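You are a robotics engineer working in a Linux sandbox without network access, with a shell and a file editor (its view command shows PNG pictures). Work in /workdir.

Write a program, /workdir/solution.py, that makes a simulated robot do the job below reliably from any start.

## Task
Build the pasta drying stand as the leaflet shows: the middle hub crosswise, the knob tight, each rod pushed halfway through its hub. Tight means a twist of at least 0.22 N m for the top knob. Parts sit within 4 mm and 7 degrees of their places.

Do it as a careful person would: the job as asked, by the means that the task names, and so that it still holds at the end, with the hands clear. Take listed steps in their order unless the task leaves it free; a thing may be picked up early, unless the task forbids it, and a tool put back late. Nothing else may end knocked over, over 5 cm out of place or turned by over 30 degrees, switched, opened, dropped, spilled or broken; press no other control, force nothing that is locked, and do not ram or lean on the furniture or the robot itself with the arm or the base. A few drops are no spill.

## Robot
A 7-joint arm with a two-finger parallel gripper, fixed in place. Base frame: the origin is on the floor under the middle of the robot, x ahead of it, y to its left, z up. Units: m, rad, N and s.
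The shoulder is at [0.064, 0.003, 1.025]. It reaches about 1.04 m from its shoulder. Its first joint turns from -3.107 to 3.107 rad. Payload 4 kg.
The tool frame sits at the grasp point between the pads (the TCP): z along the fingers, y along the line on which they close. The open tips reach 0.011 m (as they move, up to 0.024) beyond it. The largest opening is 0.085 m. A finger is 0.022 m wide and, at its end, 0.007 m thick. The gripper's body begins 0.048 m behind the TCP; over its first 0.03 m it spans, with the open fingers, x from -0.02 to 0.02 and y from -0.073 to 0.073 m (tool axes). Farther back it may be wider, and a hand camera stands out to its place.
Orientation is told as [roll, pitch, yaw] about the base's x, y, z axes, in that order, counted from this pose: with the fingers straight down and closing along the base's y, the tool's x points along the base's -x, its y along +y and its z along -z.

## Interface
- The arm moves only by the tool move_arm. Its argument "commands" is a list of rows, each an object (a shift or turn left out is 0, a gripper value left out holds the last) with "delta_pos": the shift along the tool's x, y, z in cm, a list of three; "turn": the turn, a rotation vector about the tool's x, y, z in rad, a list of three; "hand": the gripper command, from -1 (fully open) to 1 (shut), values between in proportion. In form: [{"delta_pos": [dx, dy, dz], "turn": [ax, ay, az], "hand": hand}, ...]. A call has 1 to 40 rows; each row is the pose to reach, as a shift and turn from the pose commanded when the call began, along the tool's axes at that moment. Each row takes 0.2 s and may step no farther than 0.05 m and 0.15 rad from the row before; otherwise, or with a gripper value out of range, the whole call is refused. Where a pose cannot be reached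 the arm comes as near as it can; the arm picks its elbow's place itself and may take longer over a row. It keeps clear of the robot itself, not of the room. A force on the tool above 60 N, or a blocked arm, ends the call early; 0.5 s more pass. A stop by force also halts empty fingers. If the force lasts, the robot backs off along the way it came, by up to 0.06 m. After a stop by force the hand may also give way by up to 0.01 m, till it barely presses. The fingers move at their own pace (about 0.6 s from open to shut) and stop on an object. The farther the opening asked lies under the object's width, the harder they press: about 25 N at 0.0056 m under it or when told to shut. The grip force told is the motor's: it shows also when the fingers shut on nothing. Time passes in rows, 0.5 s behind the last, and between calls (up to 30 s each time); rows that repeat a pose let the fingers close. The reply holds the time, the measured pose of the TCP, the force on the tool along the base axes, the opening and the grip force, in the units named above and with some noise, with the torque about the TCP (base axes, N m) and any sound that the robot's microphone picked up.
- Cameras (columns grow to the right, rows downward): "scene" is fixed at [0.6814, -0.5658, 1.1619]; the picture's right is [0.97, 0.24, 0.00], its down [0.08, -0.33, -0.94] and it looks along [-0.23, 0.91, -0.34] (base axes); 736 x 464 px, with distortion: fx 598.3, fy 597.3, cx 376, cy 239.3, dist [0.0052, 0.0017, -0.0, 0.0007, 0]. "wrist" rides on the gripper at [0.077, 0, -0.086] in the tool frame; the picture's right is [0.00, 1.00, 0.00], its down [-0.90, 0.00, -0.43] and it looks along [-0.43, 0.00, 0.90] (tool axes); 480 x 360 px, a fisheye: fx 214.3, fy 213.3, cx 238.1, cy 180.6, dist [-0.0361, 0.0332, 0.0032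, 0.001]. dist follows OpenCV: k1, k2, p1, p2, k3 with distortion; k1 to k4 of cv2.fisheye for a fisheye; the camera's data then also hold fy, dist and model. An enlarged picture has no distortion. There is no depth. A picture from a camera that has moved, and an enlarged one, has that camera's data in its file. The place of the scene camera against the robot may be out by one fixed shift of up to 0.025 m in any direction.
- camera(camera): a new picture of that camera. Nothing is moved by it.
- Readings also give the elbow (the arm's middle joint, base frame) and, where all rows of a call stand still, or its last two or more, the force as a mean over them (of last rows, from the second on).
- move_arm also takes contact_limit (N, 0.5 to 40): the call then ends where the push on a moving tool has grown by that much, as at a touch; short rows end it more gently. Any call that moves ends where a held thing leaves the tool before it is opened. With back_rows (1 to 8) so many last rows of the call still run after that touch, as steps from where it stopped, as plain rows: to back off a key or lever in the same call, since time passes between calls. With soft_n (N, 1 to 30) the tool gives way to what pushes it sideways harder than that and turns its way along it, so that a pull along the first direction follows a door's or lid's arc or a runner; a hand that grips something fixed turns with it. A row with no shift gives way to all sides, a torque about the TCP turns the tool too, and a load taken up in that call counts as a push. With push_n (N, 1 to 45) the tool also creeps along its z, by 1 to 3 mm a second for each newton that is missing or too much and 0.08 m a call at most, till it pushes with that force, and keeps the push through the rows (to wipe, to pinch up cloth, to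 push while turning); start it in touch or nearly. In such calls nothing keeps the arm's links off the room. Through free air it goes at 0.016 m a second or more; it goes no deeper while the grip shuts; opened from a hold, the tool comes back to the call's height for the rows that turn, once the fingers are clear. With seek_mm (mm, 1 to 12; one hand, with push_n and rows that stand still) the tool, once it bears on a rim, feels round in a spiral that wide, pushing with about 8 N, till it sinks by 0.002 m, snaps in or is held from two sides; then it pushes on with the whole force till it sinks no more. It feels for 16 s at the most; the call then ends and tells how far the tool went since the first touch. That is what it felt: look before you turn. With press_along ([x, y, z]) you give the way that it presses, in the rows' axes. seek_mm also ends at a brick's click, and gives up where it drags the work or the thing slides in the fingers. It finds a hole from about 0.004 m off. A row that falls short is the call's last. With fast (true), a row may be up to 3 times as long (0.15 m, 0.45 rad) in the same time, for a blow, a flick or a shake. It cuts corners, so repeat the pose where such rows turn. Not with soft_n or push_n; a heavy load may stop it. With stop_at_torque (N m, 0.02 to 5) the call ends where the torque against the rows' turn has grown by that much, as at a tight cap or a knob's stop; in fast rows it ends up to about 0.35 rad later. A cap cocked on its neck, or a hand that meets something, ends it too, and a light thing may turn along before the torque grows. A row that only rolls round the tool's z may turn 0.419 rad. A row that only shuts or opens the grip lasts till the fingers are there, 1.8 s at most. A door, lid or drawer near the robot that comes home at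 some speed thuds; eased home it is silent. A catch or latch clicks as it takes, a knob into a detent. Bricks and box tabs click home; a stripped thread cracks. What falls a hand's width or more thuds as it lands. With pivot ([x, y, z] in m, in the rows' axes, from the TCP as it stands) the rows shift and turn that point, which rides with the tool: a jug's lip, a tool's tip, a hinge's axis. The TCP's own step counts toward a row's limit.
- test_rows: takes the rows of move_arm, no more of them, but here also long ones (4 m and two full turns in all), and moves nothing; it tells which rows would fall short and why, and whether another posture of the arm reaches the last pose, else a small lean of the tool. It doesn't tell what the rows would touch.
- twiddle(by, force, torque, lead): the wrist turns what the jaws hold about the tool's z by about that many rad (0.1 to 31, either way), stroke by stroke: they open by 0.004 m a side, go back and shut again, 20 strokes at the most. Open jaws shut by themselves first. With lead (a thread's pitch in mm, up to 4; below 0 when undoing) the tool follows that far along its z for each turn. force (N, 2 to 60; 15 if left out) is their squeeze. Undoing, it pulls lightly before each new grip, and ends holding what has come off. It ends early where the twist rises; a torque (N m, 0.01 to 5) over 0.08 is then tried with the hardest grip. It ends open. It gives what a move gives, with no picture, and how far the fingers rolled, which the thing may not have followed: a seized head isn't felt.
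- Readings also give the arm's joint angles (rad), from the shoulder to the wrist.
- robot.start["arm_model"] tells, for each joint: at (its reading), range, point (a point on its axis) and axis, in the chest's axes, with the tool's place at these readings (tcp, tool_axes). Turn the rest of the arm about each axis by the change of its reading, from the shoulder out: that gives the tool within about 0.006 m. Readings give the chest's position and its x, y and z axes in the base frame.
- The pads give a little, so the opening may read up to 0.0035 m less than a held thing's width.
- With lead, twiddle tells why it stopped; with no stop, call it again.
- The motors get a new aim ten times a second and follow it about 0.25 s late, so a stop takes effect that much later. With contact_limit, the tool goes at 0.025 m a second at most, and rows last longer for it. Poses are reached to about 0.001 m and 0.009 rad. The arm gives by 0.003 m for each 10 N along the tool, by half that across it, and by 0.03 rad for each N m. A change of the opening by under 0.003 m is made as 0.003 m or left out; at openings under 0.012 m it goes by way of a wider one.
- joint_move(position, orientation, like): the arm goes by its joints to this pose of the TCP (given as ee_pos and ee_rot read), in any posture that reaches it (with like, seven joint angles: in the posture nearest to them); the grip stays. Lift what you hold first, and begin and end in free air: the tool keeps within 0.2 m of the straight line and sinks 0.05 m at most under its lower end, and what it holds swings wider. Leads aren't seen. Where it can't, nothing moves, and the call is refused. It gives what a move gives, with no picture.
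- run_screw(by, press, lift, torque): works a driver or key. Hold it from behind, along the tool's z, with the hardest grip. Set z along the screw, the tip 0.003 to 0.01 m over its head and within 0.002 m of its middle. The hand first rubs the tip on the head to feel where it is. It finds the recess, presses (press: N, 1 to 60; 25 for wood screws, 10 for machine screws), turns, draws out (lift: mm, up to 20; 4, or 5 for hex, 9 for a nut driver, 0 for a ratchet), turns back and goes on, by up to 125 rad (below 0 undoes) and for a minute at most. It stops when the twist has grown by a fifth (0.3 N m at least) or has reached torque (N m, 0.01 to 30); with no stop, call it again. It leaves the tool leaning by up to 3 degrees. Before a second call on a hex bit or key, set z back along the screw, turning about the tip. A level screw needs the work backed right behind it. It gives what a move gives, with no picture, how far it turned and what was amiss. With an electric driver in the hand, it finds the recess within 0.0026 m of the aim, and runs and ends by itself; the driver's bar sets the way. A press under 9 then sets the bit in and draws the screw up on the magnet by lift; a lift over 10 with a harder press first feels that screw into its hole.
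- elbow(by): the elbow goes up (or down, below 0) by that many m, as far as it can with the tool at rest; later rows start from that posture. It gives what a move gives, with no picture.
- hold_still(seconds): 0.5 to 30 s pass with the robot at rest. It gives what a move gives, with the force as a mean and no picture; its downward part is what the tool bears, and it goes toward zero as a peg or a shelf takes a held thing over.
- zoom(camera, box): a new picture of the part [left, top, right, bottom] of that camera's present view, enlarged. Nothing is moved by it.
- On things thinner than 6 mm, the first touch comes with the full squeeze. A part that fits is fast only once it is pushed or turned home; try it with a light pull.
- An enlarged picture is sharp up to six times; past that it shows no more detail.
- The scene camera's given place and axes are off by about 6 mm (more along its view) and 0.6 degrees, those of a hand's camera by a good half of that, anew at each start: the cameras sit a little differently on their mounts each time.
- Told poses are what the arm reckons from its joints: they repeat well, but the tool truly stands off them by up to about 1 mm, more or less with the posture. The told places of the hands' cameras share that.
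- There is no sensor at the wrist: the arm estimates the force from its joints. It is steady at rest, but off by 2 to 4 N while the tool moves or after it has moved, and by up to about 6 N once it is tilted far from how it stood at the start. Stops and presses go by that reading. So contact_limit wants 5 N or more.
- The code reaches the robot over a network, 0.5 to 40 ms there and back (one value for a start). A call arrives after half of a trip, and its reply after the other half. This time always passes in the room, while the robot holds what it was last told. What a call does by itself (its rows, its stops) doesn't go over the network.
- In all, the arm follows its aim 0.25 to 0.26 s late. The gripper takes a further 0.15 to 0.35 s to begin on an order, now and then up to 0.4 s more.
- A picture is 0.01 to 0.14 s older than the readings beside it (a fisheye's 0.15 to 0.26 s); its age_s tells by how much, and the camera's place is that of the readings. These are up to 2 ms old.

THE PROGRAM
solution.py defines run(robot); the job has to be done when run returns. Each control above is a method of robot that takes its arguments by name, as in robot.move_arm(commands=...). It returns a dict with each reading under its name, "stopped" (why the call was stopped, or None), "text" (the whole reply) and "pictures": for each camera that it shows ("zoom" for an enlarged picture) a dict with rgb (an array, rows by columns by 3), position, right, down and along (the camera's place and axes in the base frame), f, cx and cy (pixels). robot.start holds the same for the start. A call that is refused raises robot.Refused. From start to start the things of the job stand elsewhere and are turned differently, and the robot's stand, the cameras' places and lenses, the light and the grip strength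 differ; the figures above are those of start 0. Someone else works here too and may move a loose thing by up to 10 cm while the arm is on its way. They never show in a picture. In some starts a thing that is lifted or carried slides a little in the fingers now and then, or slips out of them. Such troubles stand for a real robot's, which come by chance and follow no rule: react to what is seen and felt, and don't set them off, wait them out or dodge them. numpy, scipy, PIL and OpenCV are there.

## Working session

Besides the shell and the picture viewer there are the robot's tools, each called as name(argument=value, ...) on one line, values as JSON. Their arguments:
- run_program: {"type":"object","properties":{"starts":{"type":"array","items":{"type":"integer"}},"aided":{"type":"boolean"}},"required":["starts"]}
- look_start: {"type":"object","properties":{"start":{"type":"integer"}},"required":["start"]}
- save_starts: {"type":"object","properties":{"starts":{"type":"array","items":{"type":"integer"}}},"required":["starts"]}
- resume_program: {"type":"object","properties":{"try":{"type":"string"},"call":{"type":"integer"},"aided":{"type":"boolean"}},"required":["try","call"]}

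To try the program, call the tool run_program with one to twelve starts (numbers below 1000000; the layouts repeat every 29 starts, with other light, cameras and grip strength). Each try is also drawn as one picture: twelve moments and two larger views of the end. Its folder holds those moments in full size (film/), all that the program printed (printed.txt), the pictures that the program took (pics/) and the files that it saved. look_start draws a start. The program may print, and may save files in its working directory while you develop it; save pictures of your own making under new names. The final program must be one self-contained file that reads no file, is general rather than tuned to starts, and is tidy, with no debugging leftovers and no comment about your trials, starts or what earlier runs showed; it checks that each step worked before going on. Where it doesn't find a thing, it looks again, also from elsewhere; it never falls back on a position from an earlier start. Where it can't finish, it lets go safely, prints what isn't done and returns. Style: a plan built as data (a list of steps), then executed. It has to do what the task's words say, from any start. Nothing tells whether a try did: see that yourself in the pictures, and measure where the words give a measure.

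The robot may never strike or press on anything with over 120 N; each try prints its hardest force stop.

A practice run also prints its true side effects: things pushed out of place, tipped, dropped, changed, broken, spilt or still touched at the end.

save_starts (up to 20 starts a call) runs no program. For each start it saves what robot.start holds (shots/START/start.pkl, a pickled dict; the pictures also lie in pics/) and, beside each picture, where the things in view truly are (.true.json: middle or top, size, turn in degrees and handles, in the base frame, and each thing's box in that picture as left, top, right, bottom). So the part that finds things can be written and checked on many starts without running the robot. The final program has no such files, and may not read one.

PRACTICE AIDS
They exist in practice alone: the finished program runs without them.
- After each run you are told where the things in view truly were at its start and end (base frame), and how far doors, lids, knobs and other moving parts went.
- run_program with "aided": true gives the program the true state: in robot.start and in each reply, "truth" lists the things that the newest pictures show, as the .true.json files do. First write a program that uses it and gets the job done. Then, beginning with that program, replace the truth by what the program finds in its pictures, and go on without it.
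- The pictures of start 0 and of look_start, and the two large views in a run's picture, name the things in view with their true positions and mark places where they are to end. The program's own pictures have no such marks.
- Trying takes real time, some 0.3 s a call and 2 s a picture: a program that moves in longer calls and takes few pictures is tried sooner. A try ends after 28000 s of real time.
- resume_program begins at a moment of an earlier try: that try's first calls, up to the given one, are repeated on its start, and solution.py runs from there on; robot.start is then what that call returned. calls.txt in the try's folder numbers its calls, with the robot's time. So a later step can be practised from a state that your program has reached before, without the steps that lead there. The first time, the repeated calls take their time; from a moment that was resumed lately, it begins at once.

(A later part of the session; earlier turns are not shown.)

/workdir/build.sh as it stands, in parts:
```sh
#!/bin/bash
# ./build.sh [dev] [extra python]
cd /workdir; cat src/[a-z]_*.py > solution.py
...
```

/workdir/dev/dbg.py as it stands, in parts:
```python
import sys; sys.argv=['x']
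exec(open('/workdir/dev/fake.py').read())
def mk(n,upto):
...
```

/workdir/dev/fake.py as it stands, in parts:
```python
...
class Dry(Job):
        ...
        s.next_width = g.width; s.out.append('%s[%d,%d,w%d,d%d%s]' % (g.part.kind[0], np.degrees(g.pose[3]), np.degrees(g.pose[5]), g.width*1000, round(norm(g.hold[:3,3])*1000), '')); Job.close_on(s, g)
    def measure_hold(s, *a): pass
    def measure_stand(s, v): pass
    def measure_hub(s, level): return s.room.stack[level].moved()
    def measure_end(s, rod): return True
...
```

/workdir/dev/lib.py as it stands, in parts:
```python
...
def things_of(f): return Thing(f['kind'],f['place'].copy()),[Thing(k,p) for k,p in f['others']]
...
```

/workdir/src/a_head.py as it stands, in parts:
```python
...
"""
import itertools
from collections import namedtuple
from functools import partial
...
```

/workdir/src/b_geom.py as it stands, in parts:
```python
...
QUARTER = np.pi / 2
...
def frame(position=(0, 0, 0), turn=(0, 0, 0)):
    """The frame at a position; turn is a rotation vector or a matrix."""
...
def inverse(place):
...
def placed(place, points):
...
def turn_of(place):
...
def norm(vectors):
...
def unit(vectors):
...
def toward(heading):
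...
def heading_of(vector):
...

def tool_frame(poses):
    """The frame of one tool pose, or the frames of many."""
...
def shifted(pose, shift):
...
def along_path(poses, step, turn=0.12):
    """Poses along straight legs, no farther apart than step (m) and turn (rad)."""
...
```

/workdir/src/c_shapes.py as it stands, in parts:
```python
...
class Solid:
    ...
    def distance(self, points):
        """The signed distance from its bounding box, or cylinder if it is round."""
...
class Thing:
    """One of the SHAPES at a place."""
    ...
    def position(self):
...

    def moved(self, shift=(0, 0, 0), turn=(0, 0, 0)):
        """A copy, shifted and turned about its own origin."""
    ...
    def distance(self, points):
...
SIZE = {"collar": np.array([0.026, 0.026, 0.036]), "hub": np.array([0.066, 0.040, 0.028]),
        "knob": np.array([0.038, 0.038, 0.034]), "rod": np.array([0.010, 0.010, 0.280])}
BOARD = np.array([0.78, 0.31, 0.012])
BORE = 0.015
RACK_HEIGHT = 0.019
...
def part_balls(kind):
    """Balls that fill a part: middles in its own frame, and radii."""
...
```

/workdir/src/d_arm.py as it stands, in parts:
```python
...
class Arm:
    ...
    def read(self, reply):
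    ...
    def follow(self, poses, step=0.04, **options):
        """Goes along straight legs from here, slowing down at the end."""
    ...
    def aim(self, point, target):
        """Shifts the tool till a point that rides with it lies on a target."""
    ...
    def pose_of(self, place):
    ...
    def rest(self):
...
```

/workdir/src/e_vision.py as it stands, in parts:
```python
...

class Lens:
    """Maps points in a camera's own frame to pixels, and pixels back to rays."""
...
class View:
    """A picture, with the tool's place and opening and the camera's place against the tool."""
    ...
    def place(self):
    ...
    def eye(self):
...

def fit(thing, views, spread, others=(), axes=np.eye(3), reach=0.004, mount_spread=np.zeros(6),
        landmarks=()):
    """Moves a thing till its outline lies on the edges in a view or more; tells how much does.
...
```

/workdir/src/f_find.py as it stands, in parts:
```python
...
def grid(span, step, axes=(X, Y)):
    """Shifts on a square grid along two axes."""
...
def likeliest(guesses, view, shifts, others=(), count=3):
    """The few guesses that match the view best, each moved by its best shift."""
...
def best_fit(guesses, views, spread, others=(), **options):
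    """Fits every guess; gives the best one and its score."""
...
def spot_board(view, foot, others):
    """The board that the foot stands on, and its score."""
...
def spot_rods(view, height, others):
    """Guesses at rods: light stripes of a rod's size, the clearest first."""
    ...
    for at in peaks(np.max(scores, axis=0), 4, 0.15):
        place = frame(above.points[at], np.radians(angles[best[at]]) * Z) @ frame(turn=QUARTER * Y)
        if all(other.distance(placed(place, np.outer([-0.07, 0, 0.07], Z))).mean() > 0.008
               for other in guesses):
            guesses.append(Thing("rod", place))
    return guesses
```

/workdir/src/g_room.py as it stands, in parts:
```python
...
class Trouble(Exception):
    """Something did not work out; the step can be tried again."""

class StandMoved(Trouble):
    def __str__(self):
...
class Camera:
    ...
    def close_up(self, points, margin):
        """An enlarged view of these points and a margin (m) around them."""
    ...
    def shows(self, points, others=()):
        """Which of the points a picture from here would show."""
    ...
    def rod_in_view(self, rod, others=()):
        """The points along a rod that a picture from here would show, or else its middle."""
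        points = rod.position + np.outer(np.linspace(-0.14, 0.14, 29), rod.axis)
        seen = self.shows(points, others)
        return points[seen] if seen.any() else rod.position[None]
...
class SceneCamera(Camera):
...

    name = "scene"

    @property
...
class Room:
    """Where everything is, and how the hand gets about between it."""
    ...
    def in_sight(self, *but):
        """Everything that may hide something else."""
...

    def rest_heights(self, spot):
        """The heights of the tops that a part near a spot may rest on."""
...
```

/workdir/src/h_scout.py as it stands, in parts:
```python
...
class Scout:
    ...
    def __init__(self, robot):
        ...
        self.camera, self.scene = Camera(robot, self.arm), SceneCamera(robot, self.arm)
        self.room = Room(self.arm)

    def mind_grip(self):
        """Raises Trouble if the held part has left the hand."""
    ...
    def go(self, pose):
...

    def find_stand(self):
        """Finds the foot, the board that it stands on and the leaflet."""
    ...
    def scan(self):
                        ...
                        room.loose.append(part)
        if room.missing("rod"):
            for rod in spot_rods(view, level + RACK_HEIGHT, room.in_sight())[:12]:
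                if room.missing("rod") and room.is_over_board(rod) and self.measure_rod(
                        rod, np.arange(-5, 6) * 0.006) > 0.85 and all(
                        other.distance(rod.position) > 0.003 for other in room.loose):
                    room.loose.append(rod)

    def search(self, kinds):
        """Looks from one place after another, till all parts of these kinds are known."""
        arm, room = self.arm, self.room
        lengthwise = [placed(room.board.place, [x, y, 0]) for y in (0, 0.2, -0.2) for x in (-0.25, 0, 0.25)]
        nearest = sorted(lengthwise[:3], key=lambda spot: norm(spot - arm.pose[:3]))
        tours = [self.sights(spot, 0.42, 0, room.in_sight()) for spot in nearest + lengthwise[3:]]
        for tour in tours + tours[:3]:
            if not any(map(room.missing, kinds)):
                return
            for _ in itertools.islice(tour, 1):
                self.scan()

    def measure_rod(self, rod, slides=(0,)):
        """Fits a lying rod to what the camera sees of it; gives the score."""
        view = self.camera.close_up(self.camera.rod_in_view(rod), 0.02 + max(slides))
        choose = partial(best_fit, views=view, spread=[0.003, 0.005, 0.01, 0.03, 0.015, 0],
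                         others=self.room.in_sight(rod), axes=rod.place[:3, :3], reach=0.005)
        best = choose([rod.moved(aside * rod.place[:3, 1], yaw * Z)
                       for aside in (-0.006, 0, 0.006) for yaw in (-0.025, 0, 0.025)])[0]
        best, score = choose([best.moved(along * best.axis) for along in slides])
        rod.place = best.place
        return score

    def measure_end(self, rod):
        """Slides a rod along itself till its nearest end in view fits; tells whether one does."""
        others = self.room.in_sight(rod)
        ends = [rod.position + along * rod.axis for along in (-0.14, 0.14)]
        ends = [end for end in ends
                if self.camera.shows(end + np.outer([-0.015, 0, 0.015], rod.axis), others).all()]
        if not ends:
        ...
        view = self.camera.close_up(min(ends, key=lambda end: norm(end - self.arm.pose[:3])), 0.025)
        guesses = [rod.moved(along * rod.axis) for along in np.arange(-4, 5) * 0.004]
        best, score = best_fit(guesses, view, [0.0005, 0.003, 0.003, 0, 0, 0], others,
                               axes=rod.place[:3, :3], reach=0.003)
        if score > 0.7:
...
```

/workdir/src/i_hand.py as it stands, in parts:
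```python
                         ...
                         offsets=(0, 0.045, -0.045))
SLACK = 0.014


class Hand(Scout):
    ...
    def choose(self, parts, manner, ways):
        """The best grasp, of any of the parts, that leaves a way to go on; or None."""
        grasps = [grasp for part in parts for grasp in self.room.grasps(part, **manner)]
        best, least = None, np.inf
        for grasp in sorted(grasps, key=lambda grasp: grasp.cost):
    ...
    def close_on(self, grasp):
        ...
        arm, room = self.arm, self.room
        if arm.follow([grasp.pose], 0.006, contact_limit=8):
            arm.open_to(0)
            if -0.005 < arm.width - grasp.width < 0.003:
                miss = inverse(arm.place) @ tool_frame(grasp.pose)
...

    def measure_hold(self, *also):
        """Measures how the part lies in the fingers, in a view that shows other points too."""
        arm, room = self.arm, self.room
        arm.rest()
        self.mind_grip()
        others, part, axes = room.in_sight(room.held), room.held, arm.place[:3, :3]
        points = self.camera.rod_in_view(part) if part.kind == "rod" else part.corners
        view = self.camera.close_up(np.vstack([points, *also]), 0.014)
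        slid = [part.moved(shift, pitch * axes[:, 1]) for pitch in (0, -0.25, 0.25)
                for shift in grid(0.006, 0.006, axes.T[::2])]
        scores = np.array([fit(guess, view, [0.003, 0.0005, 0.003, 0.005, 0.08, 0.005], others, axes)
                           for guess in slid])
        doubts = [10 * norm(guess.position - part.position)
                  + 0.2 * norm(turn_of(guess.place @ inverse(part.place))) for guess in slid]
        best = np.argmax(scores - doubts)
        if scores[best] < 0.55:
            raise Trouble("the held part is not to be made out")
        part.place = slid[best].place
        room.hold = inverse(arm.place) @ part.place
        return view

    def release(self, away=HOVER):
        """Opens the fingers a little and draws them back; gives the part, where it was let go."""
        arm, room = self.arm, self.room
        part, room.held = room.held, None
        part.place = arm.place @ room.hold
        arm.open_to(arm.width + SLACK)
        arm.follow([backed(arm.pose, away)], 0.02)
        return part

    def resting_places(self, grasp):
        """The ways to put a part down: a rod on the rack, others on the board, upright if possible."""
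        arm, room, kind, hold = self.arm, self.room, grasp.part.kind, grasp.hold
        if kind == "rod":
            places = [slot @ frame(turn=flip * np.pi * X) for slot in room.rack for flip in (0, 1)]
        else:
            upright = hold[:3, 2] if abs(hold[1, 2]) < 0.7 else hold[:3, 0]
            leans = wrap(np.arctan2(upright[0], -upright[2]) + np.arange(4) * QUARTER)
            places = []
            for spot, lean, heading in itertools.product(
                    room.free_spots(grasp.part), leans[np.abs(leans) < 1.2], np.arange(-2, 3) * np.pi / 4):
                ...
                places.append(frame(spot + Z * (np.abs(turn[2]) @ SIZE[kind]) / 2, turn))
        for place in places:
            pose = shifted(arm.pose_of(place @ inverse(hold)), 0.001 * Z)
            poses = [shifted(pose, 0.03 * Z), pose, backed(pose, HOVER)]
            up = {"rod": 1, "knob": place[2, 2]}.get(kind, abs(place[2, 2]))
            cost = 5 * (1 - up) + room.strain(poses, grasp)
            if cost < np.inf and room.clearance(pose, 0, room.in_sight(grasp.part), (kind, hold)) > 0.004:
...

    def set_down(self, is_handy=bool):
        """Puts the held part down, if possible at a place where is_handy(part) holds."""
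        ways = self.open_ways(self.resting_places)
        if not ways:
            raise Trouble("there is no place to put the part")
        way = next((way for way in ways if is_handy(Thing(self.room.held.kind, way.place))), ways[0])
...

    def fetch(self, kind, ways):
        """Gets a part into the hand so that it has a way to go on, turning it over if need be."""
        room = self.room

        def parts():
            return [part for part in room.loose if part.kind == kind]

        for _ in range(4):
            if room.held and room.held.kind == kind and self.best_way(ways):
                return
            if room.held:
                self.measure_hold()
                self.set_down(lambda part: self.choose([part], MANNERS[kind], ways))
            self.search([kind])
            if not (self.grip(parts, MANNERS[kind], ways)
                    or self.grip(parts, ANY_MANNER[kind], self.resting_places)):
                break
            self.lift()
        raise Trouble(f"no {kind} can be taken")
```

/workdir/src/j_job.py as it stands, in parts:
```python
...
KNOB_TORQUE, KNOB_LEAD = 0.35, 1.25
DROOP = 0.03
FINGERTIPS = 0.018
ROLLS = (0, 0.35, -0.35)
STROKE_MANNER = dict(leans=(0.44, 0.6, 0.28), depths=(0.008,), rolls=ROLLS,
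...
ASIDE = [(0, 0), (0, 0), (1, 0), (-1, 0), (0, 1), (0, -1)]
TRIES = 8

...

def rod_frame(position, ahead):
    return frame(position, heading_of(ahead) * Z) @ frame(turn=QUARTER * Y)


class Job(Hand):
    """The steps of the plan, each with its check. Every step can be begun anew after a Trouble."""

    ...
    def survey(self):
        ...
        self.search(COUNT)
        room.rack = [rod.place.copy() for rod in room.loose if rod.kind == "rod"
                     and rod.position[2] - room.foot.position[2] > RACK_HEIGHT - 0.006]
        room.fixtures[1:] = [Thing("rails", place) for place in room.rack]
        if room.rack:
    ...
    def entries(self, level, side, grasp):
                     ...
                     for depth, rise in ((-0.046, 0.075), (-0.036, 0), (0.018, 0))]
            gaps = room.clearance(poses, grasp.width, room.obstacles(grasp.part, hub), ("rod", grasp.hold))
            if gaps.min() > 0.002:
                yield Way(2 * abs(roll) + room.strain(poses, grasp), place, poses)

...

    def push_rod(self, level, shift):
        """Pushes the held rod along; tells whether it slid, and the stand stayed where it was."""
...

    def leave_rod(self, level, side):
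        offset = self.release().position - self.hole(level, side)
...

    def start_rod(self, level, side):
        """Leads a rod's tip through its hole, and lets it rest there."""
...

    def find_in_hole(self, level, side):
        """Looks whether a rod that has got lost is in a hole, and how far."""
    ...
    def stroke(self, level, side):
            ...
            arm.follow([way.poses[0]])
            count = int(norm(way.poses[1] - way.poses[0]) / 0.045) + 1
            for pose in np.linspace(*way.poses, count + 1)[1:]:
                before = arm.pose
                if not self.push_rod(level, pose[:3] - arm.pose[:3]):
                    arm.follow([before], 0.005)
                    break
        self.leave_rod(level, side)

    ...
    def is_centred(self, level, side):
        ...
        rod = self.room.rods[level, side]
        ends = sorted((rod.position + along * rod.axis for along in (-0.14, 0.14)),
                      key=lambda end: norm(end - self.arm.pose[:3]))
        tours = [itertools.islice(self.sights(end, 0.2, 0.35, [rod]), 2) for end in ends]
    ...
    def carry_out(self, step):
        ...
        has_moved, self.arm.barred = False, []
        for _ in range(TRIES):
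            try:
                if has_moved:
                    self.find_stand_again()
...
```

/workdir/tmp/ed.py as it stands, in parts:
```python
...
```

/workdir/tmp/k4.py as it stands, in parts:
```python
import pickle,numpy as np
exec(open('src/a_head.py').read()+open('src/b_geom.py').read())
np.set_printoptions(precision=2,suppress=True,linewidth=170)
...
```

```bash
cd /workdir && python3 - <<'E'
exec(open('/workdir/tmp/ed.py').read())
# geometry
sub('src/j_job.py','''def rod_frame(position, ahead):
    return frame(position, heading_of(ahead) * Z) @ frame(turn=QUARTER * Y)


''','')
sub('src/b_geom.py','''def tool_frame(poses):''','''def rod_frame(position, ahead):
    """The frame whose z points ahead and whose y is level."""
    return frame(position, heading_of(ahead) * Z) @ frame(turn=np.arccos(unit(ahead)[2]) * Y)


def tool_frame(poses):''')
sub('src/c_shapes.py','''    def moved(self,''','''    def points_along(self, distances):
        return self.position + np.outer(distances, self.axis)

    def slides(self, step, count):
        """Copies, moved along its axis by up to count steps either way."""
        return [self.moved(number * step * self.axis) for number in range(-count, count + 1)]

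    def moved(self,''')
sub('src/c_shapes.py','''BOARD = np''','''ALONG_ROD = np.linspace(-0.14, 0.14, 29)
ROD_ENDS = ALONG_ROD[[0, -1]]
BOARD = np''')
# stripes
sub('src/f_find.py','''        place = frame(above.points[at], np.radians(angles[best[at]]) * Z) @ frame(turn=QUARTER * Y)
        if all(other.distance(placed(place, np.outer([-0.07, 0, 0.07], Z))).mean() > 0.008
               for other in guesses):
            guesses.append(Thing("rod", place))
    return guesses
''','''        rod = Thing("rod", rod_frame(above.points[at], toward(np.radians(angles[best[at]]))))
        if all(other.distance(rod.points_along([-0.07, 0, 0.07])).mean() > 0.008
               for other in guesses):
            guesses.append(rod)
    return guesses[:12]


def cross_sights(eye, stripe, other_eye, other):
    """The rod that looks like one stripe from one eye and like another from the other, or None."""
    ray, other_ray = stripe.position - eye, unit(other.position - other_eye)
    normal = unit(np.cross(other.axis, other_ray))
    axis = np.cross(unit(np.cross(stripe.axis, ray)), normal)
    if norm(axis) < 0.25 or abs(unit(ray) @ normal) < 0.2:
        return None
    middle = eye + ray * ((other_eye - eye) @ normal) / (ray @ normal)
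    is_same = norm(np.cross(middle - other_eye, other_ray)) < 0.08
    return Thing("rod", rod_frame(middle, axis)) if is_same else None
''')
sub('src/g_room.py','''        points = rod.position + np.outer(np.linspace(-0.14, 0.14, 29), rod.axis)
''','''        points = rod.points_along(ALONG_ROD)
''')
sub('src/g_room.py','''    name = "scene"
''','''    name, is_calibrated = "scene", False
''')
sub('src/g_room.py','''    def rest_heights(self, spot):''','''    def is_astray(self, part):
        """Whether it is a rod that lies in none of the rack's slots."""
        points = part.points_along([-0.07, 0.07])
        return part.kind == "rod" and all(Thing("rod", slot).distance(points).max() > 0
                                          for slot in self.rack)

    def is_covered(self, part):
        """Whether a rod is in the way of lifting the part."""
        middles, radii = part_balls(part.kind)
        above = placed(part.place, middles)[:, None] + np.outer(np.arange(1, 6) * 0.008, Z)
        return any(thing.distance(above).min() < radii[0] - 0.002
                   for thing in self.in_sight(part) if thing.kind == "rod")

    def may_lie(self, rod, doubt):
        """Whether there is room for a rod at its place, which may be off by doubt (m)."""
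        points = rod.points_along(ALONG_ROD[1:-1])
        return (self.board.distance(points).min() < 0.25
                and all(thing.distance(points).min() > SIZE["rod"][0] / 2 - doubt
                        for thing in self.in_sight() + self.tops))

    def settle(self, rod):
        """Lays a rod that is nearly flat on a top onto it."""
        for height in np.add(self.rest_heights(rod.position), SIZE["rod"][0] / 2):
            if np.abs(rod.points_along(ROD_ENDS)[:, 2] - height).max() < 0.004:
                rod.place = rod_frame([*rod.position[:2], height], rod.axis * (X + Y))

    def rest_heights(self, spot):''')
# scout
sub('src/h_scout.py','''        self.room = Room(self.arm)
''','''        self.room = Room(self.arm)
        self.stripes = []                   # the views of this search, each with its rod guesses
''')
sub('src/h_scout.py','''    def find_stand(self):''','''    def calibrate_scene(self):
        """Measures the scene camera's place by the foot and the parts around it."""
        scene, room = self.scene, self.room
        view = scene.close_up(room.foot.corners, 0.05)
        for seen in likeliest([room.foot], view, grid(0.048, 0.003, view.place[:3, :2].T)):
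            view.mount = inverse(view.tool) @ frame(room.foot.position - seen.position) @ view.place
        adjust = partial(fit, room.foot, view, STILL, room.in_sight(),
                         mount_spread=[0.015] * 3 + [0.01] * 3)
        adjust(reach=0.006)
        if adjust(reach=0.003, landmarks=room.loose + room.stack) > 0.65:
            scene.mount, scene.is_calibrated = view.mount, True

    def find_stand(self):''')
between('src/h_scout.py','''        if room.missing("rod"):
            for rod in spot_rods''','''    def search(self''','''        if room.missing("rod"):
            stripes = spot_rods(view, level + RACK_HEIGHT, room.in_sight())
            if room.rack:
                self.scan_strays(view, stripes)
            else:
                self.scan_rack(stripes)

    def scan_rack(self, stripes):
        room = self.room
        for rod in stripes:
            if (room.missing("rod") and room.is_over_board(rod) and self.measure_rod(rod, 5) > 0.85
                    and room.may_lie(rod, 0.003)):
                room.loose.append(rod)

    def scan_strays(self, view, stripes):
        """Finds rods that lie anyhow, by crossing this view's stripes with those of earlier ones."""
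        room = self.room
        for earlier, others in self.stripes:
            choose = partial(best_fit, spread=[0.01] * 3 + [0.1] * 3, others=room.in_sight())
            for stripe, other in itertools.product(stripes, others):
                rod = cross_sights(view.eye, stripe, earlier.eye, other)
                if not (rod and room.missing("rod") and room.may_lie(rod, 0.03)):
                    continue
                rod, score = choose(rod.slides(0.012, 5), [earlier, view])
                if score > 0.55 and room.may_lie(rod, 0.0045):
                    near = self.camera.close_up(self.camera.rod_in_view(rod), 0.03)
                    rod, score = choose(rod.slides(0.006, 4), [earlier, near])
                    if score > 0.75 and room.may_lie(rod, 0.0035):
                        room.settle(rod)
                        room.loose.append(rod)
        self.stripes.append((view, stripes))

''')
sub('src/h_scout.py','''        for tour in tours + tours[:3]:''','''        self.stripes = []
        for tour in tours + tours[:3]:''')
between('src/h_scout.py','''    def measure_rod(self''','''    def measure_end''','''    def measure_rod(self, rod, slides=0):
        """Fits a rod of known height to what the camera sees of it; gives the score."""
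        view = self.camera.close_up(self.camera.rod_in_view(rod), 0.02 + 0.006 * slides)
        choose = partial(best_fit, views=view, spread=[0, 0.005, 0.01, 0.03, 0, 0],
                         others=self.room.in_sight(rod), axes=rod.place[:3, :3], reach=0.005)
        best = choose([rod.moved(aside * rod.place[:3, 1], yaw * Z)
                       for aside in (-0.006, 0, 0.006) for yaw in (-0.025, 0, 0.025)])[0]
        best, score = choose(best.slides(0.006, slides))
        rod.place = best.place
        return score

''')
sub('src/h_scout.py','''        ends = [rod.position + along * rod.axis for along in (-0.14, 0.14)]
        ends = [end for end in ends
''','''        ends = [end for end in rod.points_along(ROD_ENDS)
''')
sub('src/h_scout.py','''        guesses = [rod.moved(along * rod.axis) for along in np.arange(-4, 5) * 0.004]
        best, score = best_fit(guesses, view, [0.0005, 0.003, 0.003, 0, 0, 0], others,
                               axes=rod.place[:3, :3], reach=0.003)''','''        best, score = best_fit(rod.slides(0.004, 4), view, [0.0005, 0.003, 0.003, 0, 0, 0], others,
                               axes=rod.place[:3, :3], reach=0.003)''')
sub('src/e_vision.py','''def fit(thing, views, spread, others=(), axes=np.eye(3), reach=0.004, mount_spread=np.zeros(6),
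        landmarks=()):''','''def fit(thing, views, spread, others=(), axes=np.eye(3), reach=0.004, mount_spread=STILL,
        landmarks=()):''')
sub('src/e_vision.py','''class Lens:''','''STILL = np.zeros(6)


class Lens:''')
# hand
sub('src/i_hand.py','''        grasps = [grasp for part in parts for grasp in self.room.grasps(part, **manner)]''','''        grasps = [grasp for part in parts for grasp in self.room.grasps(part, **manner)
                  if part not in self.room.loose or not self.room.is_covered(part)]''')
sub('src/i_hand.py','''        if arm.follow([grasp.pose], 0.006, contact_limit=8):
''','''        arm.follow([grasp.pose], 0.006, contact_limit=8)
        if norm(arm.pose[:3] - grasp.pose[:3]) < 0.003:
''')
between('src/i_hand.py','''    def measure_hold(self''','''    def release(''','''    def block_guesses(self):
        """Places that the held block may have slid to, and the views to check them by."""
''' [:0] + '''    def measure_hold(self, *also):
        """Measures how the part lies in the fingers, in a view that shows other points too."""
        arm, room = self.arm, self.room
        arm.rest()
        self.mind_grip()
        others, part, axes = room.in_sight(room.held), room.held, arm.place[:3, :3]
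        view = self.camera.close_up(np.vstack([part.corners, *also]), 0.014)
        slid = [part.moved(shift, pitch * axes[:, 1]) for pitch in (0, -0.25, 0.25)
                for shift in grid(0.006, 0.006, axes.T[::2])]
        scores = np.array([fit(guess, view, IN_GRIP, others, axes) for guess in slid])
        doubts = [10 * norm(guess.position - part.position)
                  + 0.2 * norm(turn_of(guess.place @ inverse(part.place))) for guess in slid]
        best = np.argmax(scores - doubts)
        self.note_hold(slid[best], scores[best])
        return view

    def measure_rod_hold(self, hub=None):
        """Measures how a rod lies in the fingers; a hub near its tip corrects the scene camera."""
        arm, room = self.arm, self.room
        arm.rest()
        self.mind_grip()
        others, rod, axes = room.in_sight(room.held), room.held, arm.place[:3, :3]
        choose = partial(best_fit, spread=IN_GRIP * [1, 1, 1, 1, 0.4, 1], others=others, axes=axes)
        views = [self.camera.close_up(self.camera.rod_in_view(rod), 0.02)]
        if self.scene.is_calibrated:
            side = self.scene.close_up(np.vstack([rod.corners, (hub or rod).corners]), 0.025)
            if hub and fit(hub, side, STILL, room.in_sight(), reach=0.003,
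                           mount_spread=[0.001] * 3 + [0] * 3) < 0.6:
                side.mount = self.scene.mount
            tipped = [rod.moved(depth * axes[:, 2], pitch * axes[:, 1])
                      for depth in np.arange(-1, 3) * 0.006 for pitch in np.arange(-8, 9) * 0.05]
            best, score = choose(tipped, side)
            if score > 0.55:
                rod, views = best, views + [side]
        self.note_hold(*choose(rod.slides(0.005, 5), views))

    def note_hold(self, part, score):
        if score < 0.55:
            raise Trouble("the held part is not to be made out")
        self.room.hold = inverse(self.arm.place) @ part.place

''')
sub('src/i_hand.py','''SLACK = 0.014
''','''SLACK = 0.014
IN_GRIP = np.array([0.003, 0.0005, 0.003, 0.005, 0.08, 0.005])
''')
sub('src/i_hand.py','''        for place in places:
            pose = shifted(arm.pose_of(place @ inverse(hold)), 0.001 * Z)
''','''        for place, drop in itertools.product(places, (0.001, 0.004, 0.012)):
            pose = shifted(arm.pose_of(place @ inverse(hold)), drop * Z)
''')
sub('src/i_hand.py','''cost = 5 * (1 - up) + room.strain(poses, grasp)''','''cost = 5 * (1 - up) + 200 * drop + room.strain(poses, grasp)''')
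between('src/i_hand.py','''    def fetch(self''',None,'''    def fetch(self, kind, ways):
        """Gets a part into the hand so that it has a way to go on, turning it over if need be."""
        room = self.room

        def parts():
            return [part for part in room.loose if part.kind == kind]

        def strays():
            return [part for part in parts() if room.is_astray(part)]

        manners = [(MANNERS[kind], ways), (ANY_MANNER[kind], self.resting_places)]
        for _ in range(4):
            if room.held and room.held.kind == kind and self.best_way(ways):
                return
            if room.held:
                self.put_back(lambda part: self.choose([part], MANNERS[kind], ways))
            self.search([kind])
            if not any(self.grip(some, *manner) for some in (strays, parts) for manner in manners):
                break
            self.lift()
        raise Trouble(f"no {kind} can be taken")
''')
between('src/i_hand.py','''    def set_down(self''','''        ways = self.open_ways(self.resting''','''    def set_down(self, is_handy=bool):
        """Puts the held part down, if possible at a place where is_handy(part) holds."""
        with contextlib.suppress(Unclear):
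            self.measure_rod_hold() if self.room.held.kind == "rod" else self.measure_hold()
''')
sub('src/i_hand.py','self.put_back(','self.set_down(')
sub('src/i_hand.py','raise Trouble("the held part is not to be made out")','raise Unclear')
sub('src/a_head.py','import itertools\n','import contextlib\nimport itertools\n')
sub('src/g_room.py','''class StandMoved(Trouble):''','''class Unclear(Trouble):
    def __str__(self):
        return "the held part is not to be made out"


class StandMoved(Trouble):''')
# job
sub('src/j_job.py','''        room.rack = [rod.place.copy() for rod in room.loose if rod.kind == "rod"
                     and rod.position[2] - room.foot.position[2] > RACK_HEIGHT - 0.006]
''','''        self.calibrate_scene()
        room.rack = [rod.place.copy() for rod in room.loose if rod.kind == "rod"]
''')
sub('src/j_job.py','''DROOP = 0.03
FINGERTIPS = 0.018
''','''ROD_PLAY = 0.0012
ROD_RISES = (0, 0.0015, -0.0015, 0.003, -0.003)
''')
sub('src/j_job.py','TRIES = 8','TRIES = 12')
sub('src/j_job.py','''            gaps = room.clearance(poses, grasp.width, room.obstacles(grasp.part, hub), ("rod", grasp.hold))
            if gaps.min() > 0.002:
''','''            shows_hub = 0.2 < pose[5] < 0.8 and norm(hole - pose[:3]) < 0.145
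            if shows_hub and room.clearance(poses, grasp.width, room.obstacles(grasp.part, hub),
                                            ("rod", grasp.hold)).min() > 0.002:
''')
between('src/j_job.py','''    def push_rod(self''','''    def leave_rod(''','''    def is_hub_still(self, level):
        hub = self.room.stack[level]
        if self.camera.shows(hub.corners).sum() < 4:
            return True
        found = self.measure_hub(level)
        return bool(found) and norm(found.position - hub.position) < 0.003

    def push_rod(self, level, shift):
        """Pushes the held rod along; takes the push back if the rod sticks or the stand gives."""
        before = self.arm.pose[:3]
        has_slid = self.feel(shift, step=0.004) and self.is_hub_still(level)
        if not has_slid:
            self.feel(before - self.arm.pose[:3], limit=10)
        return has_slid

    def rod_in_hole(self, level, side, offset):
        """A rod with its middle at an offset from a hole; it droops if that is outside the hub."""
        ahead, width = self.room.stack[level].place[:3, 1], SIZE["hub"][1]
        along = offset @ ahead
        inside = np.clip((SIZE["rod"][2] + width) / 2 - abs(along), 0.01, width)
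        droop = ROD_PLAY / inside * np.sign(along) * (abs(along) > width / 2)
        borne = np.sign(along) * (width - inside) / 2
        return Thing("rod", rod_frame(self.hole(level, side), ahead) @ frame(borne * Z, droop * Y)
                     @ frame((along - borne) * Z))

''')
between('src/j_job.py','''    def start_rod(self''','''    def find_in_hole(''','''    def bring_rod(self, level, side):
        """Brings a rod before its hole, measuring the hub and the hold; gives the way in."""
        ways = partial(self.entries, level, side)
        self.fetch("rod", ways)
        self.go(self.best_way(ways).poses[0])
        hub, found = self.room.stack[level], self.measure_hub(level)
        if not found:
            raise StandMoved
        hub.place = found.place
        for _ in range(2):
            self.measure_rod_hold(hub)
            way = self.best_way(ways)
            if not way:
                raise Trouble("the rod has slid too far in the fingers")
            self.go(way.poses[1])
        return way

    def start_rod(self, level, side):
        """Leads a rod's tip into its hole, and lets it rest there."""
        arm, room = self.arm, self.room
        for rise in ROD_RISES:
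            way = self.bring_rod(level, side)
            tip, ahead = placed(room.hold, ROD_ENDS[1] * Z), way.place[:3, 2]
            arm.aim(tip, self.hole(level, side) - 0.024 * ahead + rise * Z)
            self.begun.add((level, side))
            if self.push_rod(level, 0.014 * ahead) and self.push_rod(level, 0.012 * ahead):
                self.push_rod(level, 0.016 * ahead)
                return self.leave_rod(level, side)
            arm.follow([way.poses[1]], 0.005)
        self.set_down()
        raise Trouble("the rod does not go into its hole")

''')
sub('src/j_job.py','''            count = int(norm(way.poses[1] - way.poses[0]) / 0.045) + 1
            for pose in np.linspace(*way.poses, count + 1)[1:]:
                before = arm.pose
                if not self.push_rod(level, pose[:3] - arm.pose[:3]):
                    arm.follow([before], 0.005)
                    break
''','''            for pose in along_path(way.poses, 0.045)[1:]:
                if not self.push_rod(level, pose[:3] - arm.pose[:3]):
                    break
''')
sub('src/j_job.py','''        ends = sorted((rod.position + along * rod.axis for along in (-0.14, 0.14)),
                      key=lambda end: norm(end - self.arm.pose[:3]))''','''        ends = sorted(rod.points_along(ROD_ENDS), key=lambda end: norm(end - self.arm.pose[:3]))''')
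sub('src/j_job.py','''        for _ in range(TRIES):
            try:
''','''        for attempt in range(TRIES):
            try:
                if attempt % 3 == 2 and self.room.held:
                    self.set_down()
''')
sub('build.sh','measure_hold','measure_hold measure_rod_hold calibrate_scene scan_strays')
sub('dev/fake.py','''    def measure_hold(s, *a): pass
''','''    def measure_hold(s, *a): pass
    measure_rod_hold = calibrate_scene = measure_hold
''')
E
cat > tmp/s8.py <<'E'
exec(open('dev/lib.py').read())
for d in sorted(glob.glob('runs/02[14]_start*')):
    V=views(d.split('/')[1]); b=[t for v in V for t in v['truth'] or [] if 'board' in t['name']]
    it=[v for v in V if any(f['kind']=='board' for f in v['fits'])][-1]; f=[f for f in it['fits'] if f['kind']=='board'][-1]
    v=View(it['pic'],it['place'],f['mount'],it['width']); o=things_of(f)[1]
    bd,sc=spot_board(v,o[0],o); e=bd.position-b[0]['centre']
    print(d[5:],'%.2f'%sc,np.round([e@np.array([1,-1,0])/2**.5*1000,e@np.array([1,1,0])/2**.5*1000],1),end=' | ')
E
./build.sh; python3 tmp/s8.py; python3 dev/fake.py 27 20 2 9
```

```text
1914 solution.py
021_start100 0.89 [-0.   1.1] | 021_start118 0.82 [0.1 0.6] | 021_start119 0.87 [1.4 1.1] | 021_start121 0.84 [-0.4  1.5] | 021_start122 0.81 [-0.3  1.3] | 021_start123 0.89 [-0.3  0.6] | 021_start124 0.77 [-13.2   2.2] | 021_start125 0.87 [ 0.1 -0.3] | 021_start126 0.91 [0.9 0.6] | 021_start143 0.86 [-0.   0.5] | 024_start100 0.89 [0.3 1.7] | 024_start11 0.85 [0.7 0.4] | 024_start118 0.82 [0.7 1.2] | 024_start12 0.84 [-1.6  0.3] | 024_start122 0.81 [0.5 0.8] | 024_start126 0.91 [-0.5  0.5] | 024_start143 0.88 [-0.3 -0.8] | 024_start20 0.87 [-0.8  1.4] | push the first rod of the lowest hub halfway through: no rod can be taken
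push the first rod of the lowest hub halfway through: no rod can be taken
FAILED push the first rod of the lowest hub halfway through
27 False 1087 23s q3 0.68 lim 0.06 short 0 el 7 0.4:0/88 0.4:2/53 0.6:4/79 0.4:4/92 0.4:8/109 0.4:0/37 -0.4:0/49 0.1:0/81 0.4:0/44 0.4:6/41 
20 True 1665 15s q3 0.68 lim 0.17 short 0 el 13 0.5:2/124 -0.4:5/73 0.4:7/66 0.4:4/58 0.4:3/18 -0.0:0/88 0.4:4/24 -0.4:6/57 0.6:12/34 0.2:0/88 
2 True 1652 18s q3 0.76 lim 0.08 short 0 el 11 0.5:3/88 -0.4:3/51 0.4:3/27 -0.4:2/98 0.6:1/72 -0.0:0/98 0.4:7/46 0.5:6/69 -0.4:0/42 0.4:2/98 
9 True 1684 21s q3 0.67 lim 0.10 short 0 el 8 0.4:2/88 -0.5:10/70 0.6:0/70 -0.0:0/94 -0.4:5/73 -0.4:1/23 -0.6:5/36 -0.4:0/30 0.7:13/94 
```

```bash
cd /workdir && ls && cat build.sh && wc -l src/* && cat src/a_head* src/b_geom* src/c_shapes*
```

```text
__pycache__
build.sh
dev
exp
pics
runs
shots
solution.py
src
start0
tmp
#!/bin/bash
# ./build.sh [dev] [extra python]
cd /workdir; cat src/[a-z]_*.py > solution.py
if [ "$1" = dev ]; then
  echo "_TRACED = 'find_stand_again scan search calibrate look_again measure_end find_in_hole measure_hold measure_rod_hold calibrate_scene scan_strays measure_stand set_down is_seated knob_gap start_rod stroke push_rod is_centred release fetch'.split()" >> solution.py
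  cat dev/trace.py >> solution.py; echo "$2" >> solution.py
fi
python3 -m py_compile solution.py && wc -l solution.py
   17 src/a_head.py
   92 src/b_geom.py
  181 src/c_shapes.py
  120 src/d_arm.py
  194 src/e_vision.py
  178 src/f_find.py
  270 src/g_room.py
  275 src/h_scout.py
  197 src/i_hand.py
  390 src/j_job.py
 1914 total
"""Builds the pasta drying stand as its leaflet shows.

PLAN lists the steps, and Job carries them out. Every thing is found in the hand camera's
pictures by fitting its outline, and every step is checked before the next one begins.

A tool pose is [x, y, z, heading, roll, lean]: the hand's camera side faces the heading, and a
positive lean tips the fingers that way. Frames are 4 x 4 matrices. Units: m, rad, N.
"""
import contextlib
import itertools
from collections import namedtuple
from functools import partial

import cv2
import numpy as np
from scipy.spatial.transform import Rotation


# ---------------------------------------------------------------- geometry

X, Y, Z = np.eye(3)
QUARTER = np.pi / 2
FINGERS_DOWN = np.diag([1.0, -1.0, -1.0])
READING_ZERO = np.diag([-1.0, 1.0, -1.0])


def frame(position=(0, 0, 0), turn=(0, 0, 0)):
    """The frame at a position; turn is a rotation vector or a matrix."""
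    result = np.eye(4)
    result[:3, :3] = turn if np.ndim(turn) == 2 else Rotation.from_rotvec(turn).as_matrix()
    result[:3, 3] = position
    return result


def inverse(place):
    return frame(-place[:3, :3].T @ place[:3, 3], place[:3, :3].T)


def placed(place, points):
    return np.asarray(points) @ place[:3, :3].T + place[:3, 3]


def nudged(place, change, axes):
    """A place, shifted along the axes and turned about them at its own origin."""
    turn = Rotation.from_rotvec(axes @ change[3:]).as_matrix()
    return frame(place[:3, 3] + axes @ change[:3], turn @ place[:3, :3])


def turn_of(place):
    return Rotation.from_matrix(place[:3, :3]).as_rotvec()


def norm(vectors):
    return np.linalg.norm(vectors, axis=-1)


def unit(vectors):
    return vectors / np.maximum(norm(vectors), 1e-12)[..., None]


def wrap(angle, period=2 * np.pi):
    return (angle + period / 2) % period - period / 2


def toward(heading):
    return np.array([np.cos(heading), np.sin(heading), 0.0])


def heading_of(vector):
    return np.arctan2(vector[1], vector[0])


def rod_frame(position, ahead):
    """The frame whose z points ahead and whose y is level."""
    return frame(position, heading_of(ahead) * Z) @ frame(turn=np.arccos(unit(ahead)[2]) * Y)


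def tool_frame(poses):
    """The frame of one tool pose, or the frames of many."""
    poses = np.asarray(poses, float)
    frames = np.tile(np.eye(4), poses.shape[:-1] + (1, 1))
    turns = Rotation.from_euler("ZXY", poses[..., 3:] * [1, 1, -1])
    frames[..., :3, :3] = turns.as_matrix() @ FINGERS_DOWN
    frames[..., :3, 3] = poses[..., :3]
    return frames


def tool_pose(place):
    angles = Rotation.from_matrix(place[:3, :3] @ FINGERS_DOWN).as_euler("ZXY")
    return np.r_[place[:3, 3], angles * [1, 1, -1]]


def shifted(pose, shift):
    return pose + np.r_[shift, 0, 0, 0]


def backed(pose, distance):
    """The pose, drawn back along its fingers."""
    return shifted(pose, -distance * tool_frame(pose)[:3, 2])


def along_path(poses, step, turn=0.12):
    """Poses along straight legs, no farther apart than step (m) and turn (rad)."""
    result = [poses[0]]
    for begin, end in zip(poses, poses[1:]):
        count = max(norm(end[:3] - begin[:3]) / step, np.abs(end[3:] - begin[3:]).sum() / turn)
        result.extend(np.linspace(begin, end, int(count) + 2)[1:])
    return np.array(result)


# ---------------------------------------------------------------- shapes

def circle(radius, z=0.0, count=48):
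    angles = np.linspace(0, 2 * np.pi, count, endpoint=False)
    radius = radius / np.cos(np.pi / count) ** 0.5
    return np.c_[radius * np.cos(angles), radius * np.sin(angles), np.full(count, z)]


def square(side, z):
    return np.array([[1, 1, 0], [-1, 1, 0], [-1, -1, 0], [1, -1, 0]]) * side / 2 + z * Z


def both_faces(loop, normal):
    """A mark on one face, and its mirror image on the opposite face."""
    return [(loop, normal), (loop * (1 - 2 * np.abs(normal)), -normal)]


def creases(size):
    """The edges of a block, each as a mark on two faces."""
    half, marks = np.array(size) / 2 - 0.0002, []
    for one, other in itertools.combinations([X, Y, Z, -X, -Y, -Z], 2):
        if one @ other == 0:
            ends = one + other + np.outer([-0.9, 0.9], np.cross(one, other))
            marks.append((ends * half, np.array([one, other])))
    return marks


class Solid:
    """The convex hull of points, grown by a fillet. Marks are loops drawn on its faces."""

    def __init__(self, points, fillet=0.0, marks=(), colour=None, is_round=False):
        self.points, self.fillet, self.marks = np.array(points, float), fillet, marks
        self.colour, self.is_round = colour, is_round
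        low, high = self.points.min(0), self.points.max(0)
        self.middle, self.half = (low + high) / 2, (high - low) / 2

    def distance(self, points):
        """The signed distance from its bounding box, or cylinder if it is round."""
        offset = np.abs(points - self.middle)
        if self.is_round:
            beyond = np.stack([norm(offset[..., :2]), offset[..., 2]], -1) - self.half[1:]
        else:
            beyond = offset - self.half
        return norm(np.maximum(beyond, 0)) + np.minimum(beyond.max(-1), 0) - self.fillet

    def rim(self, eye):
        """The loop of points that bounds it as seen from the eye."""
        rays = self.points - eye
        axis = unit(unit(rays).mean(0))
        right = unit(np.cross(axis, np.eye(3)[np.argmin(np.abs(axis))]))
        flat = rays @ np.c_[right, np.cross(axis, right)] / np.maximum(rays @ axis, 1e-3)[:, None]
        return self.points[cv2.convexHull(flat.astype(np.float32), returnPoints=False)[:, 0]]

    def hides(self, points, eye, margin):
        rim = self.rim(eye)
        outward = unit(np.cross(np.roll(rim, -1, 0) - rim, rim - eye))
        sight = unit(points - eye)
        inside = (sight @ outward.T).max(1) * norm(self.middle - eye) < self.fillet + margin
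        gaps = self.distance(points)
        return inside & (self.distance(points - 1e-4 * sight) < gaps) | (gaps < -0.001)


def block(size, middle=(0, 0, 0), fillet=0.0, **looks):
    corners = np.array(list(itertools.product((-1, 1), repeat=3)))
    return Solid(corners * (np.array(size) / 2 - fillet) + middle, fillet, **looks)


def turned(profile, **looks):
    """A solid about the z axis, from pairs of height and radius."""
    return Solid(np.vstack([circle(radius, z) for z, radius in profile]), is_round=True, **looks)


class Thing:
    """One of the SHAPES at a place."""

    def __init__(self, kind, place):
        self.kind, self.place, self.solids = kind, place, SHAPES[kind]

    @property
    def position(self):
        return self.place[:3, 3]

    @property
    def axis(self):
        return self.place[:3, 2]

    @property
    def corners(self):
        return placed(self.place, np.vstack([solid.points for solid in self.solids]))

    def points_along(self, distances):
        return self.position + np.outer(distances, self.axis)

    def slides(self, step, count):
        """Copies, moved along its axis by up to count steps either way."""
        return [self.moved(number * step * self.axis) for number in range(-count, count + 1)]

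    def moved(self, shift=(0, 0, 0), turn=(0, 0, 0)):
        """A copy, shifted and turned about its own origin."""
        return Thing(self.kind, nudged(self.place, np.r_[shift, turn], np.eye(3)))

    def spins(self):
        """Copies at all headings within a quarter turn."""
        return [self.moved(turn=yaw * Z) for yaw in np.arange(6) * QUARTER / 6]

    def distance(self, points):
        local = placed(inverse(self.place), points)
        return np.min([solid.distance(local) for solid in self.solids], axis=0)

    def hides(self, points, eye, margin=0.001):
        local = inverse(self.place)
        return np.any([solid.hides(placed(local, points), placed(local, eye), margin)
                       for solid in self.solids], axis=0)


SIZE = {"collar": np.array([0.026, 0.026, 0.036]), "hub": np.array([0.066, 0.040, 0.028]),
        "knob": np.array([0.038, 0.038, 0.034]), "rod": np.array([0.010, 0.010, 0.280])}
ALONG_ROD = np.linspace(-0.14, 0.14, 29)
ROD_ENDS = ALONG_ROD[[0, -1]]
BOARD = np.array([0.78, 0.31, 0.012])
BORE = 0.015
RACK_HEIGHT = 0.019
DISC_TOP, SOCKET_TOP, POST_TOP, STUD_TOP = 0.022, 0.070, 0.261, 0.276
HOLE_OFFSET = 0.020
MAST = np.array([-0.102, 0.144, 0.15])  # the robot's own pole, from its shoulder
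ROD_HOLES = [mark for x in (-HOLE_OFFSET, HOLE_OFFSET) for mark in both_faces(
    circle(0.0057)[:, [0, 2, 1]] + [x, SIZE["hub"][1] / 2, 0], Y)]
SHAPES = {
    "foot": [turned([(0.002, 0.080), (0.019, 0.080), (0.0212, 0.079), (DISC_TOP, 0.077)],
                    colour="pale"),
             turned([(DISC_TOP, 0.0298), (0.029, 0.0278), (0.044, 0.016)]),
             turned([(0.044, 0.016), (SOCKET_TOP, 0.016)]),
             block((0.014, 0.014, POST_TOP - SOCKET_TOP), (0, 0, (POST_TOP + SOCKET_TOP) / 2),
                   0.0007, marks=[(square(0.0138, POST_TOP), Z)]),
             turned([(POST_TOP, 0.0039), (STUD_TOP - 0.001, 0.0039), (STUD_TOP, 0.0032)])],
    "board": [block(BOARD, (0, 0, -BOARD[2] / 2), colour="dark")],
    "table": [block((3, 3, 0.1), (0, 0, -0.05 - BOARD[2]))],
    "rails": [block((0.022, 0.05, 0.016), (0.009, 0, z)) for z in (-0.085, 0.085)],
    "robot": [turned([(-0.3, 0.075), (0.06, 0.075)]), block((0.05, 0.05, 0.9), MAST, 0.025)],
    "leaflet": [block((0.42, 0.002, 0.297), (0, 0, 0.1485), colour="pale")],
    "collar": [block(SIZE["collar"], fillet=0.0007, colour="pale",
                     marks=both_faces(square(BORE, SIZE["collar"][2] / 2), Z) + creases(SIZE["collar"]))],
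    "hub": [block(SIZE["hub"], fillet=0.0007, colour="red",
                  marks=both_faces(square(BORE, SIZE["hub"][2] / 2), Z) + ROD_HOLES + creases(SIZE["hub"]))],
    "knob": [turned([(-0.010, 0.012), (-0.005, 0.0188), (0.009, 0.0188), (0.012, 0.0168),
                     (0.015, 0.011), (0.017, 0.005)], colour="red"),
             turned([(-0.017, 0.012), (-0.010, 0.012)], colour="red")],
    "rod": [turned([(-0.14, 0.003), (-0.136, 0.005), (0.136, 0.005), (0.14, 0.003)])],
}


def hand_balls(width):
    """Balls that fill the hand at an opening: middles in the tool frame, and radii."""
    tip = 0.024 - 0.057 * (1 - np.sqrt(1 - (width / 0.114 - 0.09) ** 2))
    face = width / 2
    finger = [(x, face + 0.0035, tip - back, 0.0036)
              for x in (-0.008, 0, 0.008) for back in (0.003, 0.009, 0.015)]
    knuckle, joint = np.array([face + 0.0235, tip - 0.051]), np.array([0.058, -0.063 - 0.28 * width])
    for x in (-0.005, 0.005):
        finger += [(x, face + 0.0065, tip - back, 0.0066) for back in (0.024, 0.034)]
        finger += [(2 * x, face + 0.012, tip - 0.044, 0.009)]
        finger += [(x, *at, 0.009) for at in np.linspace(knuckle, joint, 4)]
    palm = [(x, y, z, 0.013) for x in (-0.009, 0.009) for y in (0, 0.018, 0.036)
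            for z in (-0.061, -0.08)]
    box = [(-0.047, 0.008, z, 0.013) for z in (-0.085, -0.103)]
    cameras = [(0.081, 0.004, -0.096, 0.021), (0.055, 0.004, -0.115, 0.018)]
    cameras += [(0.072, y, -0.148, 0.018) for y in (0.01, 0.032)]
    half = np.array(finger + palm + box + cameras)
    wrist = [(0, 0, z, 0.041 if z > -0.14 else 0.05) for z in np.linspace(-0.115, -0.31, 7)]
    balls = np.r_[half, half * [1, -1, 1, 1], wrist]
    return balls[:, :3], balls[:, 3]


def part_balls(kind):
    """Balls that fill a part: middles in its own frame, and radii."""
    radius = min(SIZE[kind].min() / 2, 0.007)
    spans = [np.linspace(-half, half, int(np.ceil(half / radius)) + 1) for half in SIZE[kind] / 2 - radius]
    middles = np.array(list(itertools.product(*spans)))
    return middles, np.full(len(middles), radius)
```

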